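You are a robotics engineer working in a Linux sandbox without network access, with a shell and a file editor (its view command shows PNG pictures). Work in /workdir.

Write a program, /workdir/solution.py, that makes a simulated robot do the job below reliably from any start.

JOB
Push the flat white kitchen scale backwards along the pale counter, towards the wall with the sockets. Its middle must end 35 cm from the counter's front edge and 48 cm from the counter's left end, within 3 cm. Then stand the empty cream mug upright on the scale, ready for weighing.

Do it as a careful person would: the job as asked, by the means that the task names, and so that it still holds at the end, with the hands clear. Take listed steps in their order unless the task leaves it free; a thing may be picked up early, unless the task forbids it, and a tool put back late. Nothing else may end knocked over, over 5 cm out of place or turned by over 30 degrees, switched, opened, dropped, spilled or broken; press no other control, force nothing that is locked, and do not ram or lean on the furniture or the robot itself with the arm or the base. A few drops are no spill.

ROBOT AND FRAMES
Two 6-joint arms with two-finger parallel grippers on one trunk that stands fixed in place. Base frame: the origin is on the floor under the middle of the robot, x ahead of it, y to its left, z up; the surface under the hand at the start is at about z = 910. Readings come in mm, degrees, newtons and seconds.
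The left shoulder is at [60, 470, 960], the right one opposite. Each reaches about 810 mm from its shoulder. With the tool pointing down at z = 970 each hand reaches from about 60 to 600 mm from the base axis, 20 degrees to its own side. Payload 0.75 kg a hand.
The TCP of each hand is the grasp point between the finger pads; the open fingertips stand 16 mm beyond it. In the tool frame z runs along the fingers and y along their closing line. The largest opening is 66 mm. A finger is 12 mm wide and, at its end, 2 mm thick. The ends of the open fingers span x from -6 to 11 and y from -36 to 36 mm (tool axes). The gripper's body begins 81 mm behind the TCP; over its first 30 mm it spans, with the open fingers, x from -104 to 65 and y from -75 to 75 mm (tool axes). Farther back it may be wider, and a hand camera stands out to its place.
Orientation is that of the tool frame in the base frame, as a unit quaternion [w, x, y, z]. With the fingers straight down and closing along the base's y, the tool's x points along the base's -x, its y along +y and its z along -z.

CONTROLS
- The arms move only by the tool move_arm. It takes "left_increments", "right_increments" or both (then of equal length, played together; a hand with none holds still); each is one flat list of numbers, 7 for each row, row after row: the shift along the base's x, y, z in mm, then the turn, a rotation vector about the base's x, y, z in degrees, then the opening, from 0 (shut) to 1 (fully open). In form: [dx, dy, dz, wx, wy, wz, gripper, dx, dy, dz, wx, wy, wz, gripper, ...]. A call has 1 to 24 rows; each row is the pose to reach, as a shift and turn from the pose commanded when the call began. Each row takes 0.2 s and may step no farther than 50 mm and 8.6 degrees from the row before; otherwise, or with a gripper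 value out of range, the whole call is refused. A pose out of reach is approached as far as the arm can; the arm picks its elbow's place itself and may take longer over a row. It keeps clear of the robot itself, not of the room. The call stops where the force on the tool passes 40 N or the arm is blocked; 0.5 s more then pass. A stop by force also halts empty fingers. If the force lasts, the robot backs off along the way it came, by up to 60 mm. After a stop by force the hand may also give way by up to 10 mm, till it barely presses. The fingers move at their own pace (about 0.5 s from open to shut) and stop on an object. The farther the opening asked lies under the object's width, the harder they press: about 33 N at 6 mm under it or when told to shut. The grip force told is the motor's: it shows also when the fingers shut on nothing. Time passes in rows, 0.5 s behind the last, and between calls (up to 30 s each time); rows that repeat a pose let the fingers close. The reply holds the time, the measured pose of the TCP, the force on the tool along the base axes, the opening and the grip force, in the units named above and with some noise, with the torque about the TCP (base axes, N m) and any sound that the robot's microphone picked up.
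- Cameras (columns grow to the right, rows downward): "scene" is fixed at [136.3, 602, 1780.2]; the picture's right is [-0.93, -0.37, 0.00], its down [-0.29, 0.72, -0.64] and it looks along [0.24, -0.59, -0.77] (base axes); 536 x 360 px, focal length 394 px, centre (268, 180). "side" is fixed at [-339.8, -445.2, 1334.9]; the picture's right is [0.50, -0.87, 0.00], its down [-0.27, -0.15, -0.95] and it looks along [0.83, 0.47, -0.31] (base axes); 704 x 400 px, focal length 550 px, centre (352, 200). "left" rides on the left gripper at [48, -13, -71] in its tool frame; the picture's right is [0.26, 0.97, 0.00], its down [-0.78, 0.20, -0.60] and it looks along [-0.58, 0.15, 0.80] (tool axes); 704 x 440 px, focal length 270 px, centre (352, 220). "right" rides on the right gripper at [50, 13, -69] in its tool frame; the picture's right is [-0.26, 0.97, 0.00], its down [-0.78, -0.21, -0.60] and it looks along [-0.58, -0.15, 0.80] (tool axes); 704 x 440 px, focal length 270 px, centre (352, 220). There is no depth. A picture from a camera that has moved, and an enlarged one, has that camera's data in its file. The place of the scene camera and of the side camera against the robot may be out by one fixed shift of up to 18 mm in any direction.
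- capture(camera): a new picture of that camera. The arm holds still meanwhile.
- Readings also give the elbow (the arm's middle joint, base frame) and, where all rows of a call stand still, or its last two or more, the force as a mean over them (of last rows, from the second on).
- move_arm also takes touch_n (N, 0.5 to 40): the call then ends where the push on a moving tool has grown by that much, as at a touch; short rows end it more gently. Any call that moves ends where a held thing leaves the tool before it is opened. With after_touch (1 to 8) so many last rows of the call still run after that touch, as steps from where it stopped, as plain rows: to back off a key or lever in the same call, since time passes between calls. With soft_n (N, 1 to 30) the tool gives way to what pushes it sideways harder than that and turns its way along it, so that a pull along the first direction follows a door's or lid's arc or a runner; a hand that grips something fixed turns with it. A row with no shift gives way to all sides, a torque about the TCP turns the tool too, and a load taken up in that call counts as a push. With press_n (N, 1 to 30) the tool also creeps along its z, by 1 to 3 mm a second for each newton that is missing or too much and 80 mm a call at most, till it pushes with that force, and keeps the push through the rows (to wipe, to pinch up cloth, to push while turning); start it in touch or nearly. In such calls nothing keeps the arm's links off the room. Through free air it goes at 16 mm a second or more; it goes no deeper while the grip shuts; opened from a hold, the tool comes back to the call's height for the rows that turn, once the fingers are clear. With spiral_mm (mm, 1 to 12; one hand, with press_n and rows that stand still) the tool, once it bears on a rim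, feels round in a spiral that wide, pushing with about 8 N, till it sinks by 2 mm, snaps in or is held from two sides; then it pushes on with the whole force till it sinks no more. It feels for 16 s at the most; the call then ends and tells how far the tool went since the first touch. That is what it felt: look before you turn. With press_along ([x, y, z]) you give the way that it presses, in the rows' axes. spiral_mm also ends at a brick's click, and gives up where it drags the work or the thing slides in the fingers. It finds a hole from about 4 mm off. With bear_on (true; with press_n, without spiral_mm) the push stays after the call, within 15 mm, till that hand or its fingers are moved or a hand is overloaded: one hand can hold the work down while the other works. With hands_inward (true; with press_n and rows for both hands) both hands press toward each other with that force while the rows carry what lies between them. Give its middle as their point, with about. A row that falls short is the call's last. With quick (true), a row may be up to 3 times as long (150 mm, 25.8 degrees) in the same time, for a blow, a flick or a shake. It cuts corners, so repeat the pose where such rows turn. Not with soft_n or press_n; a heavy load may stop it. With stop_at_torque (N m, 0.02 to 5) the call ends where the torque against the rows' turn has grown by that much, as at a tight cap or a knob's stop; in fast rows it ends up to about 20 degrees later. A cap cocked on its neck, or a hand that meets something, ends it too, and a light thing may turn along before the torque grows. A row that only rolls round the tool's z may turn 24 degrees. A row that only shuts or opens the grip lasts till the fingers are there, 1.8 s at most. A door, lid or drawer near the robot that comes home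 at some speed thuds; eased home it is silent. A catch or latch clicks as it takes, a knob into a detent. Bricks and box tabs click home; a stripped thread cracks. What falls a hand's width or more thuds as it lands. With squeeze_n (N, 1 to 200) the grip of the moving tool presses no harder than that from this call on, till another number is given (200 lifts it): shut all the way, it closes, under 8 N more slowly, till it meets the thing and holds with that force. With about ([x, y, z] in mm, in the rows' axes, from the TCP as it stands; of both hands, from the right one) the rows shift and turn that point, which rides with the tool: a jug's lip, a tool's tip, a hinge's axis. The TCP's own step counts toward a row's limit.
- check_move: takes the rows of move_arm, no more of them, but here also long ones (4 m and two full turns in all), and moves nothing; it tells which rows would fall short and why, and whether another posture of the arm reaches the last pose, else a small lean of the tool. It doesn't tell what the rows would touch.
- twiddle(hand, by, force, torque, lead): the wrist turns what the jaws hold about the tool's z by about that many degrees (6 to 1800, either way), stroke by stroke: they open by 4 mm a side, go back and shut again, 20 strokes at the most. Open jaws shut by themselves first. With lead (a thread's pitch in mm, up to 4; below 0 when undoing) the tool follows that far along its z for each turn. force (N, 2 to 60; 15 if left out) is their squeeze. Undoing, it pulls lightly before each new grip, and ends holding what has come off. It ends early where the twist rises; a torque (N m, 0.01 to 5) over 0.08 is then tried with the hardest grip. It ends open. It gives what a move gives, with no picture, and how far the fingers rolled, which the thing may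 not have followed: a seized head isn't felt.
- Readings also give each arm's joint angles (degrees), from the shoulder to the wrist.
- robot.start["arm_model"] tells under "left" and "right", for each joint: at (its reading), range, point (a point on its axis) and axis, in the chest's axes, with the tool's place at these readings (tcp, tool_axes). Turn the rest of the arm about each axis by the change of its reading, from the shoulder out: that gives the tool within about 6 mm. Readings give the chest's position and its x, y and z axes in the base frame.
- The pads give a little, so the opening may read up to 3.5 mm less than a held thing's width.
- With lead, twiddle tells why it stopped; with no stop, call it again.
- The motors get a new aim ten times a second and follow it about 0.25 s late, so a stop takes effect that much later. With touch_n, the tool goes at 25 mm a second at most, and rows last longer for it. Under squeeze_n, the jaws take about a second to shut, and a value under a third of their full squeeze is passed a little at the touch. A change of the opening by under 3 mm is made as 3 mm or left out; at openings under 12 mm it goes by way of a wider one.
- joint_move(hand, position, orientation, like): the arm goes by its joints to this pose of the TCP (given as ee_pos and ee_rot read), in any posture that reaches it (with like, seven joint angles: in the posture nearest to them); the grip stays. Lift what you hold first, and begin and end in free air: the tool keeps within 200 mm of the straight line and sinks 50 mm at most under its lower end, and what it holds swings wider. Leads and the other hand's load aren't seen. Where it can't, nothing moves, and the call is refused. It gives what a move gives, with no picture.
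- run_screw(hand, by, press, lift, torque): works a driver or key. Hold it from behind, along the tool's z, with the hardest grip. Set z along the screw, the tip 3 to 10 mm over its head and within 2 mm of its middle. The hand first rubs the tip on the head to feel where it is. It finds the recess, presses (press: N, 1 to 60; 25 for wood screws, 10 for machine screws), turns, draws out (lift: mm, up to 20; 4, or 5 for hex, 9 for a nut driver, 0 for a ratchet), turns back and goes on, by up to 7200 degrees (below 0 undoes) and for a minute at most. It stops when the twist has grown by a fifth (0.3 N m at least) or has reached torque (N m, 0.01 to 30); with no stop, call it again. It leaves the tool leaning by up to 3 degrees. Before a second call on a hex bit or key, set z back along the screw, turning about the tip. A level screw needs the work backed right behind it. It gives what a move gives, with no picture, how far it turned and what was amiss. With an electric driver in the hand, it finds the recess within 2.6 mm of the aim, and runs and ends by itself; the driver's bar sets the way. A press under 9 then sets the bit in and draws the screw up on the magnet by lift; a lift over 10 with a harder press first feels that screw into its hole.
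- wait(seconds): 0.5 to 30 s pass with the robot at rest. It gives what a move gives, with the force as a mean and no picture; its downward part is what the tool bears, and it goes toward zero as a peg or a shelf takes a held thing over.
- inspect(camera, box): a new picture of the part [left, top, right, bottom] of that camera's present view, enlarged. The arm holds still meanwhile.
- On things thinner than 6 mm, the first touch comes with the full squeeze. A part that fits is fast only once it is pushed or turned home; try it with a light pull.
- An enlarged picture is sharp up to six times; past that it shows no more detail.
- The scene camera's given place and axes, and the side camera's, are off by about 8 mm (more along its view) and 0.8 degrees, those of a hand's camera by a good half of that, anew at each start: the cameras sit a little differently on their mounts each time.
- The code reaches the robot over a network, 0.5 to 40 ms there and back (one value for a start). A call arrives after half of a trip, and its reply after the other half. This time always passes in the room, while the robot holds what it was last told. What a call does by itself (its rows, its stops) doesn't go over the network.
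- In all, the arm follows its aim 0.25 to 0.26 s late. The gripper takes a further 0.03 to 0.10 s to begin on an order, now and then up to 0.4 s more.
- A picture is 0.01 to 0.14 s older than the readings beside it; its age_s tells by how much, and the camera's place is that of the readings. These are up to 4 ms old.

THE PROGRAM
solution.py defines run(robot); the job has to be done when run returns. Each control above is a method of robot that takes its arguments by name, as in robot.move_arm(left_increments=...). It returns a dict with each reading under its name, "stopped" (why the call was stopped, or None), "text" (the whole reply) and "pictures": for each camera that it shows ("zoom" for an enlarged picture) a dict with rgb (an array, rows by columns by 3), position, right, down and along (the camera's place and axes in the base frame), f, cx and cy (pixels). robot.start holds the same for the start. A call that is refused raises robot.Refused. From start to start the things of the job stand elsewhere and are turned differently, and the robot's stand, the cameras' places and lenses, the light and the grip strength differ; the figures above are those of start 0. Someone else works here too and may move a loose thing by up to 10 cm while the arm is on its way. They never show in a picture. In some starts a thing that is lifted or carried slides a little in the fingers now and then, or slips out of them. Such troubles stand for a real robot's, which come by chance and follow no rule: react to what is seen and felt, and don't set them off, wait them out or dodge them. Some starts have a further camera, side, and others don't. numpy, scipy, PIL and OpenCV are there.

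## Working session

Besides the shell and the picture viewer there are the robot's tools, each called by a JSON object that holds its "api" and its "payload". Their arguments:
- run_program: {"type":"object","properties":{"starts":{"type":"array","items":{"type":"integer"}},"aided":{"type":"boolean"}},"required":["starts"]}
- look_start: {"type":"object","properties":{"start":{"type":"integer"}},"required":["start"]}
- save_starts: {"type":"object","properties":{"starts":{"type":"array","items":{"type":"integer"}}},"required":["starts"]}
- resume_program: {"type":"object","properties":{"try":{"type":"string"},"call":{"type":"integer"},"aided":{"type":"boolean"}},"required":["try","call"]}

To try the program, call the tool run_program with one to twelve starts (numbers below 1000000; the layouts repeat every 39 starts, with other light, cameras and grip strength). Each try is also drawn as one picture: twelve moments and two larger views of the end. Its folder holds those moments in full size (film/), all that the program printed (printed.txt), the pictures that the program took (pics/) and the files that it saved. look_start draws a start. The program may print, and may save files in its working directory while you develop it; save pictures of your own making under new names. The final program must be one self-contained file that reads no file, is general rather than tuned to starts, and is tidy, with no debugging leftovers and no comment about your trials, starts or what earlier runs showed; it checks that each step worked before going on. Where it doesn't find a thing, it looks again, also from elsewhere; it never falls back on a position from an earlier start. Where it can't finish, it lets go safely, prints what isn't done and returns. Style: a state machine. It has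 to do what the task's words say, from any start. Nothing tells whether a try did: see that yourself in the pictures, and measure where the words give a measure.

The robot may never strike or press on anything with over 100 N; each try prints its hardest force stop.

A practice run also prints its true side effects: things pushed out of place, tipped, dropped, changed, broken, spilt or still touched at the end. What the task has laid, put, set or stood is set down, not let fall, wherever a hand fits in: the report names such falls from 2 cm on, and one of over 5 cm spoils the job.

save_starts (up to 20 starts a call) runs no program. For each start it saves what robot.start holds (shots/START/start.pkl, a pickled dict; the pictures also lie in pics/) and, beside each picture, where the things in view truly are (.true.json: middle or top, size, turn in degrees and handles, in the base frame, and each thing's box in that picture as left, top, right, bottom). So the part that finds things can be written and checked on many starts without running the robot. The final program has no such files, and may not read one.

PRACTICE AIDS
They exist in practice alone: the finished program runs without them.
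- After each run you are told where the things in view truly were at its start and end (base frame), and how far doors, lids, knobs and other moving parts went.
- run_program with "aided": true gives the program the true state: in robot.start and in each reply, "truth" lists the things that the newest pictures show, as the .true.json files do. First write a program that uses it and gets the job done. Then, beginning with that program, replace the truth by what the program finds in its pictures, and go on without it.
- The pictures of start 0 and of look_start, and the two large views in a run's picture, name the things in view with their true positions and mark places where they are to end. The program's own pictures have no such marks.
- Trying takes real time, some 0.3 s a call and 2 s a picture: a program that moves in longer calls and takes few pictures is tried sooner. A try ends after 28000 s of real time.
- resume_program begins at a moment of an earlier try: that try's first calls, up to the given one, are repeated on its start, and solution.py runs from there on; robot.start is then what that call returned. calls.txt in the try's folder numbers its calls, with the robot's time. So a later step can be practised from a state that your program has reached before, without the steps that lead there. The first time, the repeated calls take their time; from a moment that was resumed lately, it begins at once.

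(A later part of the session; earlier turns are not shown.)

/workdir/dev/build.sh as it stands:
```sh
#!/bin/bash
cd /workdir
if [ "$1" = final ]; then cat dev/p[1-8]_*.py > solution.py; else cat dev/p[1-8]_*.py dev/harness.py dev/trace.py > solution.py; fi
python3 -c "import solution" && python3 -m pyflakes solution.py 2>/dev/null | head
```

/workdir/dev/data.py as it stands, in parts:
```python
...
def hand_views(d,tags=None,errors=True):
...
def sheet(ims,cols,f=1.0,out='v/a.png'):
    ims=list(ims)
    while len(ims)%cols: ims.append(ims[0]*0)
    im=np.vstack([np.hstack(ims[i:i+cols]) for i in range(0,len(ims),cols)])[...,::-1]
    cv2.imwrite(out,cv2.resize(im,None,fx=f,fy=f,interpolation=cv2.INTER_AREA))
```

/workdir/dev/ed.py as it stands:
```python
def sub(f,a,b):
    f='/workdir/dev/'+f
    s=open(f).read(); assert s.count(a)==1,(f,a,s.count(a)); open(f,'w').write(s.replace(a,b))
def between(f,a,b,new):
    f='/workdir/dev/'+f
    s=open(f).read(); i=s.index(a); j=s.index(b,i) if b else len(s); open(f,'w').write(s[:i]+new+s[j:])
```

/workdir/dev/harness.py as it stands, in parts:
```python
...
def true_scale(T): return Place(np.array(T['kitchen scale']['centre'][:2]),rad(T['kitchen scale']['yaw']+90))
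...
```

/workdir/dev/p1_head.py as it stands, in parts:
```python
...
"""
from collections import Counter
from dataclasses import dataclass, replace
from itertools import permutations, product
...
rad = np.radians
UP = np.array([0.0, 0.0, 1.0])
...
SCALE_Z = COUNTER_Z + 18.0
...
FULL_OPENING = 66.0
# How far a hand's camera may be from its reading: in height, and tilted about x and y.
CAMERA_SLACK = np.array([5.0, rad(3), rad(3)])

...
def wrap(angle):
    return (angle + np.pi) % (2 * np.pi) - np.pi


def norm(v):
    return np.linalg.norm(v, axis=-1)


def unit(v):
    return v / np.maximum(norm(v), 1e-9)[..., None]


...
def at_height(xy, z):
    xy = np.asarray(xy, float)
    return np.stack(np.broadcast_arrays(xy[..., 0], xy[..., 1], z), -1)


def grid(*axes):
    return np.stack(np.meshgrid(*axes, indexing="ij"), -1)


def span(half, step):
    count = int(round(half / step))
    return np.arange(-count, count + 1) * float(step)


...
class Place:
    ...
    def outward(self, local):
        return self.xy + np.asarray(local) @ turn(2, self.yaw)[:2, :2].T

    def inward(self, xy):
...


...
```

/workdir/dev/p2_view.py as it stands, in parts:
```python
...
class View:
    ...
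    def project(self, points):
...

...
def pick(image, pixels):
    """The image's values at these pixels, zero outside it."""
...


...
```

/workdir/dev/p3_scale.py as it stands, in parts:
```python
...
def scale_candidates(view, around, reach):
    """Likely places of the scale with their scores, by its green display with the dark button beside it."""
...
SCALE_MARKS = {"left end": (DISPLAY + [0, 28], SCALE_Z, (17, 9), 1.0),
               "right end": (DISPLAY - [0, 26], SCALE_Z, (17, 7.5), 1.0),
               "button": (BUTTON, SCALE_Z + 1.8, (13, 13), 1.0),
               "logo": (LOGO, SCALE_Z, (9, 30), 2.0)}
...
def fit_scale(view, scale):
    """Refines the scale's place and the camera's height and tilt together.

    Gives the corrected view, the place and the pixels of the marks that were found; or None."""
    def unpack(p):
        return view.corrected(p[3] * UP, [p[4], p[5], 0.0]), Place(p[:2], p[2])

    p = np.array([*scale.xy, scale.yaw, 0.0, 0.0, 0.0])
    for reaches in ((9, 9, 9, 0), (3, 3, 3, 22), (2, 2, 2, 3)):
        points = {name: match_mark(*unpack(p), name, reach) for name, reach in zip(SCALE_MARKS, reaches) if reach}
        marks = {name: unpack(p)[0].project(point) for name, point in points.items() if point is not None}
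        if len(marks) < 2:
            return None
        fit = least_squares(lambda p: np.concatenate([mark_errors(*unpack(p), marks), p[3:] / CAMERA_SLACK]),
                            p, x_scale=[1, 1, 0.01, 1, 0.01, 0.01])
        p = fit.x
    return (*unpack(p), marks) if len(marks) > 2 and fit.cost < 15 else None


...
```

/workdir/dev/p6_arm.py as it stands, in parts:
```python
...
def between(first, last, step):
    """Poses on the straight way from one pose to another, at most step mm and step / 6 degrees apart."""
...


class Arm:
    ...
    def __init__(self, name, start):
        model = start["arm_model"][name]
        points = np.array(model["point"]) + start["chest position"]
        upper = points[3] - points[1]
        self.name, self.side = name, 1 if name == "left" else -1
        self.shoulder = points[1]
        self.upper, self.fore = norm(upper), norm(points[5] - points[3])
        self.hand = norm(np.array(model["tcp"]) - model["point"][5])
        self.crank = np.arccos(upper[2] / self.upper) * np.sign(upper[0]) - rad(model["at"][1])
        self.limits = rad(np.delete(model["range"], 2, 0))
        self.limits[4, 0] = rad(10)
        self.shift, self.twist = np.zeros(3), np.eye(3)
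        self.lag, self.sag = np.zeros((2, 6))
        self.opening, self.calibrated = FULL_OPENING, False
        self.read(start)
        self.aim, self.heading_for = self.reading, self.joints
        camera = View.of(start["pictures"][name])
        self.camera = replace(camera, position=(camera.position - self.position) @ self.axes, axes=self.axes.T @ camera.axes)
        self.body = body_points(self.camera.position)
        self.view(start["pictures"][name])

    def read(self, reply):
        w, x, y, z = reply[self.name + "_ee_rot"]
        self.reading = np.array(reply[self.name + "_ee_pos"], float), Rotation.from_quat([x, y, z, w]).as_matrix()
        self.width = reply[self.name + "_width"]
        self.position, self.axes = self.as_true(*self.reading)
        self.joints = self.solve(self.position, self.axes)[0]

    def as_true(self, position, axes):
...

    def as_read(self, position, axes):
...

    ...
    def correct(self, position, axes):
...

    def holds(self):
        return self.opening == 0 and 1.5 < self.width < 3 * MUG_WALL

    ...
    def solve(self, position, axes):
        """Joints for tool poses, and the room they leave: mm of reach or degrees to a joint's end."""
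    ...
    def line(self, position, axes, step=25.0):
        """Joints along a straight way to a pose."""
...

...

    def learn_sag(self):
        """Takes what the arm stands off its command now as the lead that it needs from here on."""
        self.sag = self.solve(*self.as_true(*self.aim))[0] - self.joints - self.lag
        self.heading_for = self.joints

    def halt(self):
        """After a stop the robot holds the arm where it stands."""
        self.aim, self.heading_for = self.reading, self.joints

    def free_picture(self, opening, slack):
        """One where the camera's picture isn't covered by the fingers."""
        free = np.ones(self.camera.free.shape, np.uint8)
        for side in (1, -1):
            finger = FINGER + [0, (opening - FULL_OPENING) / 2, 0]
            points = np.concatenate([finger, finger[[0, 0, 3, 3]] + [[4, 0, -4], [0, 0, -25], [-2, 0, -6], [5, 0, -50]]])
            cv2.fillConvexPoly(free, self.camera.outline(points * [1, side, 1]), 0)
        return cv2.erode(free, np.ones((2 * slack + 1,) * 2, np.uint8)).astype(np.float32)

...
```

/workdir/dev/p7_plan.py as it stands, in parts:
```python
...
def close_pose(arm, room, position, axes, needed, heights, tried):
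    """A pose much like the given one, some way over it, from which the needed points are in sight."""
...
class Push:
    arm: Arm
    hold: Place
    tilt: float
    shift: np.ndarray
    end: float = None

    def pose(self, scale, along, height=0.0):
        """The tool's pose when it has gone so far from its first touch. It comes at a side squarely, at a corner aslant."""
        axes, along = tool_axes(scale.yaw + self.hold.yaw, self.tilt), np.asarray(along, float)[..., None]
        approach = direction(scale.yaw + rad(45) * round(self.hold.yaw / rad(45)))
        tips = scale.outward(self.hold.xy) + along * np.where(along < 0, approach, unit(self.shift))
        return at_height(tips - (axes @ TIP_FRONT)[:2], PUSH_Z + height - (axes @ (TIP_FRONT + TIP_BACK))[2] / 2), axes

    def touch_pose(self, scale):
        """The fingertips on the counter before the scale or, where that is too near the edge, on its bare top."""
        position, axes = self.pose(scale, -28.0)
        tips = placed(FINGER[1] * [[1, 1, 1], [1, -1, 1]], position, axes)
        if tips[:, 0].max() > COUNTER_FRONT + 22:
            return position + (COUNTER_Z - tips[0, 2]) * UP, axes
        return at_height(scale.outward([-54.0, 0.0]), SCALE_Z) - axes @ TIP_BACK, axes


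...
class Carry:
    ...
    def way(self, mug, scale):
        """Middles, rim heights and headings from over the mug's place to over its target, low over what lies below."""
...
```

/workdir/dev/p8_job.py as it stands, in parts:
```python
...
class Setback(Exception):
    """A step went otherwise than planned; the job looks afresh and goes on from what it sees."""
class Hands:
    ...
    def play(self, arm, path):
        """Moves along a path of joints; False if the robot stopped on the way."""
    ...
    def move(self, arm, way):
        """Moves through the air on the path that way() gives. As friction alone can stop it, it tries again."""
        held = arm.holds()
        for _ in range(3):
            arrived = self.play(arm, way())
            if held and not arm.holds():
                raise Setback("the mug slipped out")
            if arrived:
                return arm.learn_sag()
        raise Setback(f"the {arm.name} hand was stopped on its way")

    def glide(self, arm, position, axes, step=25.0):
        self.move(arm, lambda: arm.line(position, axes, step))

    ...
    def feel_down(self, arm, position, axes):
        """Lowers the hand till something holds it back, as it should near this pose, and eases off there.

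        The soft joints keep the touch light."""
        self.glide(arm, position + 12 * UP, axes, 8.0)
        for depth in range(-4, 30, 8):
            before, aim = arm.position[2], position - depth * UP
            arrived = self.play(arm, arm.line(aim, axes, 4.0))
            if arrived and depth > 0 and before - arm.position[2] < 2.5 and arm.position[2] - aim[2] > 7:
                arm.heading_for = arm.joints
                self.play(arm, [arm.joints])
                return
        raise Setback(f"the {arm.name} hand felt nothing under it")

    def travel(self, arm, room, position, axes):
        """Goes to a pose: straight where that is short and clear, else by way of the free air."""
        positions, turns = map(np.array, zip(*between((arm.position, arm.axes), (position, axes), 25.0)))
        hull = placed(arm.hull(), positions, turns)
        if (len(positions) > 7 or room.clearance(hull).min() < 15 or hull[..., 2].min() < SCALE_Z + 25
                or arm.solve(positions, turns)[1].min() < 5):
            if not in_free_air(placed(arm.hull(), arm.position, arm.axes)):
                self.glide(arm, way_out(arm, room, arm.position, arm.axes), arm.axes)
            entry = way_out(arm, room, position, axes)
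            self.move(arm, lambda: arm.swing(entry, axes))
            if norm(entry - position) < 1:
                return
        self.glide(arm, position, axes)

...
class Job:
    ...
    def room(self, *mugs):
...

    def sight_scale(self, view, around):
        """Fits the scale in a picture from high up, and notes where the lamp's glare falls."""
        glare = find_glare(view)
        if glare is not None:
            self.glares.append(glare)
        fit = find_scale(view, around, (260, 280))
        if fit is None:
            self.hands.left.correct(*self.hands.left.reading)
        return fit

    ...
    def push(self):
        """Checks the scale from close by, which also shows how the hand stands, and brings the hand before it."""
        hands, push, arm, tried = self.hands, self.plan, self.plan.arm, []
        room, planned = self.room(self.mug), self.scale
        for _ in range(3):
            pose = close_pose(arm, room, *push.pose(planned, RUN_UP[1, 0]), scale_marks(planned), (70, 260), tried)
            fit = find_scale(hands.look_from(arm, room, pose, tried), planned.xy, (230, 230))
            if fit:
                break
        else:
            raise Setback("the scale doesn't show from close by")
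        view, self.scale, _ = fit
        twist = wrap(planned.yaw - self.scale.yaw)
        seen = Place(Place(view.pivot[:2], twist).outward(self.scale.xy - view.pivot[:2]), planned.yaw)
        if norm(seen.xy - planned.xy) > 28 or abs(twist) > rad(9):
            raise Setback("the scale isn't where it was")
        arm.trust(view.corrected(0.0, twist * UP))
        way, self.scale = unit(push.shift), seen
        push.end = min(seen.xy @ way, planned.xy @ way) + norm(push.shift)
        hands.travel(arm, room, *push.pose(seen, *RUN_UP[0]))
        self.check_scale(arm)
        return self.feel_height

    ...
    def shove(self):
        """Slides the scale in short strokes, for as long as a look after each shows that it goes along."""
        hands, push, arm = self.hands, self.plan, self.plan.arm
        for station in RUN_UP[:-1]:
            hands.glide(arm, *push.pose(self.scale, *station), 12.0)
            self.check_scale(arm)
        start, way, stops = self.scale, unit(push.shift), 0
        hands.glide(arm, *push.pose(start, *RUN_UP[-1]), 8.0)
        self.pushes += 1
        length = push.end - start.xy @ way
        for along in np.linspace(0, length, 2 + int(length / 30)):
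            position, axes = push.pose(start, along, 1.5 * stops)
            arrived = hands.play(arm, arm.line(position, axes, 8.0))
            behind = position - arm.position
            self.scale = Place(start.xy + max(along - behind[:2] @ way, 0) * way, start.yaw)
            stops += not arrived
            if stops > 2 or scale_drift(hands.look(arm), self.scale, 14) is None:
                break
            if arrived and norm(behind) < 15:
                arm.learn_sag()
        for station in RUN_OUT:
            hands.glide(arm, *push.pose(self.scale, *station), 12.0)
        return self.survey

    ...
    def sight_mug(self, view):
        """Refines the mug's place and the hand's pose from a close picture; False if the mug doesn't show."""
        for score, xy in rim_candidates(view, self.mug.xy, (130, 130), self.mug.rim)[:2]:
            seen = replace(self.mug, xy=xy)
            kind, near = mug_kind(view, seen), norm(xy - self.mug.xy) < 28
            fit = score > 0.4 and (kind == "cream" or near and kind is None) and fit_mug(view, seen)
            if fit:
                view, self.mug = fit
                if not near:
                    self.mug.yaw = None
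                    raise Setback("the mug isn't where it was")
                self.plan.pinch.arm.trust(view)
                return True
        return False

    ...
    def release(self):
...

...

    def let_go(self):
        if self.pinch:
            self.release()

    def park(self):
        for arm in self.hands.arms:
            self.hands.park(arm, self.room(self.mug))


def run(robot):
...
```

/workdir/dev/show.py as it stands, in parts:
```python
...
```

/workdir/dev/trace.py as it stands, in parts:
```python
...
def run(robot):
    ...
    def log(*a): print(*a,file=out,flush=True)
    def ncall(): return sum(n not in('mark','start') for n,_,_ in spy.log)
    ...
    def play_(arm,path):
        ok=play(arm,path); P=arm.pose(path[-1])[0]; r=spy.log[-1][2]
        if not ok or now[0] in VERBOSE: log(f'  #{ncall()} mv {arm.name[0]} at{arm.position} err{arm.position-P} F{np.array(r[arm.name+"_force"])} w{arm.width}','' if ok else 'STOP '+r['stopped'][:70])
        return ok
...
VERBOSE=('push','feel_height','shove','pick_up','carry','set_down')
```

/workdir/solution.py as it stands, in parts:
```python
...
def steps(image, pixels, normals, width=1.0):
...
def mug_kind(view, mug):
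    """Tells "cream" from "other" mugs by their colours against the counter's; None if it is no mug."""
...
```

```bash
cd /workdir; python3 - <<'E'
import sys; sys.path.insert(0,'dev')
from ed import *
sub('p1_head.py','CAMERA_SLACK = np.array([5.0,','CAMERA_SLACK = np.array([6.0,')
sub('p3_scale.py','(3, 3, 3, 22)','(3, 3, 3, 45)')
sub('p6_arm.py','''        self.width = reply[self.name + "_width"]
''','''        self.width, self.force = reply[self.name + "_width"], reply[self.name + "_force"]
''')
sub('p6_arm.py','''        self.opening, self.calibrated = FULL_OPENING, False
''','''        self.opening, self.calibrated, self.halted = FULL_OPENING, False, False
''')
between('p6_arm.py','    def learn_sag(self):','    def free_picture','''    def learn_sag(self):
        """Takes what the arm stands off its command now as the lead that it needs from here on.

        After a stop it is the command that is in doubt, not the sag."""
        if self.halted:
            self.aim = self.as_read(*self.pose(self.joints + self.lag + self.sag))
        self.sag = self.solve(*self.as_true(*self.aim))[0] - self.joints - self.lag
        self.heading_for, self.halted = self.joints, False

    def halt(self):
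        """After a stop the robot holds the arm about where it stands."""
        self.aim, self.heading_for, self.halted = self.reading, self.joints, True

''')
sub('p6_arm.py','''    def holds(self):''','''    def distrust(self):
        """Goes back to the bare readings, as what was learnt holds only for postures like the one it was learnt in."""
        self.correct(*self.reading)

    def holds(self):''')
sub('p8_job.py','self.hands.left.correct(*self.hands.left.reading)','self.hands.left.distrust()')
between('p8_job.py','        held = arm.holds()\n','    def glide(','''        held, patience = arm.holds(), 6
        while patience > 0:
            before, arrived = arm.position, self.play(arm, way())
            if held and not arm.holds():
                raise Setback("the mug slipped out")
            if arrived:
                return arm.learn_sag()
            patience -= 1 if norm(arm.position - before) > 5 else 2
        raise Setback(f"the {arm.name} hand was stopped on its way")

''')
between('p8_job.py','        The soft joints keep the touch light."""','    def travel(','''        The soft joints keep the touch light; the nearer the shoulder, the stiffer they are and the shorter the steps."""
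        self.glide(arm, position + 12 * UP, axes, 8.0)
        step = np.interp(norm(position[:2] - arm.shoulder[:2]), [300, 550], [4.5, 8.0])
        for depth in np.arange(step - 12, 32, step):
            before, aim = arm.position[2], position - depth * UP
            arrived = self.play(arm, arm.line(aim, axes, 4.0))
            behind = arm.position[2] - aim[2]
            stalled = depth > 0 and before - arm.position[2] < 0.3 * step and behind > 0.9 * step
            if behind > 3 and (arm.force[2] > 19 or not arrived) or stalled:
                arm.heading_for = arm.joints
                self.play(arm, [arm.joints])
                return
        raise Setback(f"the {arm.name} hand felt nothing under it")

''')
sub('p8_job.py','''        room, planned = self.room(self.mug), self.scale
''','''        room, planned = self.room(self.mug), self.scale
        arm.distrust()
''')
sub('p8_job.py','''        way, self.scale = unit(push.shift), seen
        push.end = min(seen.xy @ way, planned.xy @ way) + norm(push.shift)
''','''        self.scale, push.start = seen, planned.xy
''')
sub('p8_job.py','''        length = push.end - start.xy @ way
''','''        length = max(norm(push.shift) - max((start.xy - push.start) @ way - FRAME_SLACK, 0), 0)
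''')
sub('p8_job.py','if norm(seen.xy - planned.xy) > 28 or','if norm(seen.xy - planned.xy) > 2 * FRAME_SLACK or')
sub('p7_plan.py','    end: float = None\n','    start: np.ndarray = None\n')
sub('p1_head.py','''CAMERA_SLACK = np.array([6.0, rad(3), rad(3)])
''','''CAMERA_SLACK = np.array([6.0, rad(3), rad(3)])
# How far the places may differ that two postures give for one thing.
FRAME_SLACK = 16.0
''')
sub('p8_job.py','''self.mug.rim)[:2]:
            seen = replace(self.mug, xy=xy)
            kind, near = mug_kind(view, seen), norm(xy - self.mug.xy) < 28
''','''self.mug.rim)[:4]:
            seen = replace(self.mug, xy=xy)
            kind, near = mug_kind(view, seen), norm(xy - self.mug.xy) < 2 * FRAME_SLACK
''')
sub('p8_job.py','''self.mug.rim)
        for _ in range(3):
            pose = close_pose(arm, room, *pinch''','''self.mug.rim)
        arm.distrust()
        for _ in range(3):
            pose = close_pose(arm, room, *pinch''')
sub('p8_job.py','''    def let_go(self):
        if self.pinch:
            self.release()
''','''    def let_go(self):
        """Sets down what the hand may hold, just where it is."""
        if self.pinch:
            arm = self.pinch.arm
            with suppress(Setback):
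                if arm.holds():
                    self.hands.feel_down(arm, arm.position - 12 * UP, arm.axes)
            self.release()
''')
sub('p1_head.py','from collections import Counter\n','from contextlib import suppress\n')
sub('trace.py',"if not ok or now[0] in VERBOSE: log(f'  #{ncall()} mv {arm.name[0]} at{arm.position} err{arm.position-P} F{np.array(r[arm.name+\"_force\"])} w{arm.width}',",
 "if not ok or now[0] in VERBOSE or norm(arm.position-P)>15: log(f'  #{ncall()} mv {arm.name[0]} at{arm.position} err{arm.position-P} F{np.array(r[arm.name+\"_force\"])} w{arm.width}',f'BIG sag{np.degrees(arm.sag)}' if norm(arm.position-P)>15 else '',")
E
dev/build.sh; grep -n "Counter" solution.py | head -3;  python3 dev/t22.py 011_start7 011_start1 011_start17 011_start3 011_start14 011_start11 010_start13 010_start19 010_start2 | cut -c1-120
```

```text
011_start7 15 ['left end', 'right end', 'button', 'logo'] [ 0.1 -2.3] [-3.8 -2.4  0. ]
011_start7 33 ['left end', 'right end', 'button', 'logo'] [-0.2 -2.4] [-3.7 -2.5  0. ]
011_start7 51 ['left end', 'right end', 'button', 'logo'] [0.2 0.1] [-3.9 -2.2 -0. ]
011_start7 69 ['left end', 'right end', 'button', 'logo'] [-0.1 -0.1] [-3.7 -2.2 -0. ]
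011_start7 87 ['left end', 'right end', 'button', 'logo'] [ 0.3 -0.3] [-3.8 -2.1 -0. ]
011_start7 105 ['left end', 'right end', 'button', 'logo'] [ 3.7 -0.2] [-5.4 -1.7  0. ]
011_start7 113 ['left end', 'right end', 'button', 'logo'] [1.3 0.2] [-4.2 -2.   0. ]
011_start7 152 ['left end', 'right end', 'button', 'logo'] [-1.  -7.3] [-3.3 -3.  -0. ]
011_start7 182 ['left end', 'right end', 'button', 'logo'] [-0.4 -6.6] [-3.3 -2.8  0. ]
011_start1 39 ['right end', 'button', 'logo'] [ -3.1 -12.8] [-6.   1.4 -0. ]
011_start1 81 ['left end', 'right end', 'button', 'logo'] [-3.6  2.8] [-4.9 -0.5 -0. ]
011_start17 13 ['left end', 'right end', 'button', 'logo'] [  9.6 -13.5] [-2.7 -1.8  0. ]
011_start3 15 ['left end', 'right end', 'button', 'logo'] [-2.4 -2.2] [-3.3 -3.  -0. ]
011_start3 56 ['left end', 'right end', 'button', 'logo'] [ 0.6 -6.8] [-3.1 -3.1 -0. ]
011_start14 15 ['left end', 'right end', 'button', 'logo'] [-0.2 -2.4] [-0.6 -2.9 -0. ]
011_start14 50 ['left end', 'right end', 'button', 'logo'] [2.6 6.7] [-2.5  1.1  0. ]
011_start11 15 ['left end', 'right end', 'button'] [-0.3  4.9] [-0.6  2.2  0. ]
011_start11 49 ['left end', 'right end', 'button', 'logo'] [-1.5  0.9] [ 1.   0.6 -0. ]
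010_start13 59 ['left end', 'right end', 'button', 'logo'] [4.  6.5] [ 0.1 -3.3 -0. ]
010_start13 91 ['left end', 'right end', 'button', 'logo'] [ 7.3 -5.5] [1.8 0.3 0. ]
010_start13 121 ['left end', 'right end', 'button', 'logo'] [ 6.7 -8.6] [ 1.7  0.4 -0. ]
010_start19 124 ['right end', 'button', 'logo'] [-1.8 -9.6] [2.9 0.5 0. ]
010_start19 163 ['left end', 'right end', 'button', 'logo'] [1.7 9.4] [1.1 3.8 0. ]
010_start2 15 None None None
010_start2 41 None None None
010_start2 78 ['left end', 'right end', 'button', 'logo'] [ 0.1 -0.4] [-1.4  0.5  0. ]
010_start2 106 ['left end', 'right end', 'button', 'logo'] [ 0.8 -1.4] [-1.8  0.4  0. ]
010_start2 132 ['left end', 'right end', 'button', 'logo'] [-0.5 -0.4] [-2.2  0.2  0. ]
```

```bash
cd /workdir; python3 - <<'E'
import sys; sys.path.insert(0,'dev')
from ed import *
sub('p8_job.py','''            if behind > 3 and (arm.force[2] > 19 or not arrived) or stalled:
''','''            if behind > 3 and arm.force[2] > 19 or stalled and (arrived or step < 6):
''')
sub('p8_job.py','''        for _ in range(3):
            pose = close_pose(arm, room, *push.pose(''','''        for attempt in range(4):
            pose = close_pose(arm, room, *push.pose(''')
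sub('p8_job.py','''            if fit:
                break
        else:
            raise Setback("the scale doesn't show''','''            if fit and ("logo" in fit[2] or attempt):
                break
        else:
            raise Setback("the scale doesn't show''')
E
dev/build.sh; python3 dev/show.py 3 0.6 011_start11:15 010_start2:15,41
```

```text
(no output)
```

View /workdir/v/a.png

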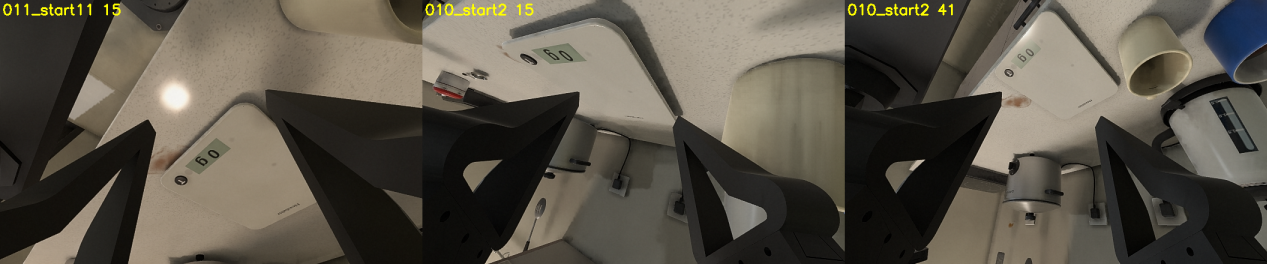

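```bash
cd /workdir; cat > dev/t24.py <<'E'
import sys; sys.path.insert(0,'dev')
from data import *
import data
mm=data.match_mark
def spy(view,scale,name,reach):
    r=mm(view,scale,name,reach); print('   ',name,reach,None if r is None else scale.inward(r[:2])-SCALE_MARKS[name][0]); return r
data.match_mark=spy
for arg in sys.argv[1:]:
  run,n=arg.split(':')
  for tag,a,v,im,T in hand_views('runs/'+run,None,False):
    if a.n!=int(n): continue
    S=true_scale(T); print(arg,S.xy,np.degrees(S.yaw),a.calibrated,'eye',v.position)
    c=scale_candidates(v,S.xy,(200,200))[:2]
    for sc,p in c: print(sc,p.xy-S.xy,np.degrees(wrap(p.yaw-S.yaw)))
    f=fit_scale(v,c[0][1]); print(f and list(f[2]))
E
python3 dev/t24.py 011_start11:15 010_start2:41
```

```text
011_start11:15 [ 467. -107.] 0.0 False eye [ 289.    -1.2 1081.9]
0.80008894 [ 8.5 -7.5] 0.0
0.42671388 [-121.1   38.2] 6.000000000000009
    left end 9 [-1.1  4.1]
    right end 9 [1.7 0. ]
    button 9 [2.  0.4]
    left end 3 [-0.3  0.1]
    right end 3 [ 0.4 -0.8]
    button 3 [0.1 0.1]
    logo 45 None
    left end 2 [-0.1  0.2]
    right end 2 [ 0.3 -0.6]
    button 2 [-0.2  0.4]
    logo 3 None
['left end', 'right end', 'button']
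010_start2:41 [376. -21.] 1.0 True eye [ 204.5  138.8 1197.6]
0.7729442 [  6. -25.] -0.9999999999999887
0.59068966 [178.5 130. ] -0.9999999999999887
    left end 9 [7.9 4.1]
    right end 9 [0.5 0.5]
    button 9 [-0.8  0.2]
    left end 3 [ 1.  -0.2]
    right end 3 [-1.4 -0.6]
    button 3 [0.7 0.4]
    logo 45 [-0.9 18.4]
    left end 2 [1.4 0.3]
    right end 2 [-1.4 -0.4]
    button 2 [0.4 0. ]
    logo 3 [-0.2  0.8]
None
```

```bash
cd /workdir; cat > dev/t25.py <<'E'
import sys; sys.path.insert(0,'dev')
from data import *
out=[]
for arg in sys.argv[1:]:
  run,n=arg.split(':')
  for tag,a,v,im,T in hand_views('runs/'+run,None,False):
    if a.n!=int(n): continue
    S=true_scale(T); p=scale_candidates(v,S.xy,(200,200))[0][1]
    f=fit_scale(v,p)
    if f: v,p=f[:2]
    px=v.project(at_height(p.outward(grid(span(170,0.6),span(120,0.6))),SCALE_Z))
    w=pick(im.astype(np.float32),px)*(0.6+0.4*pick(v.free,px))[...,None]; out.append(w.astype(np.uint8))
sheet(out,len(out))
E
python3 dev/t25.py 011_start11:15 010_start2:41
```

```text
(no output)
```

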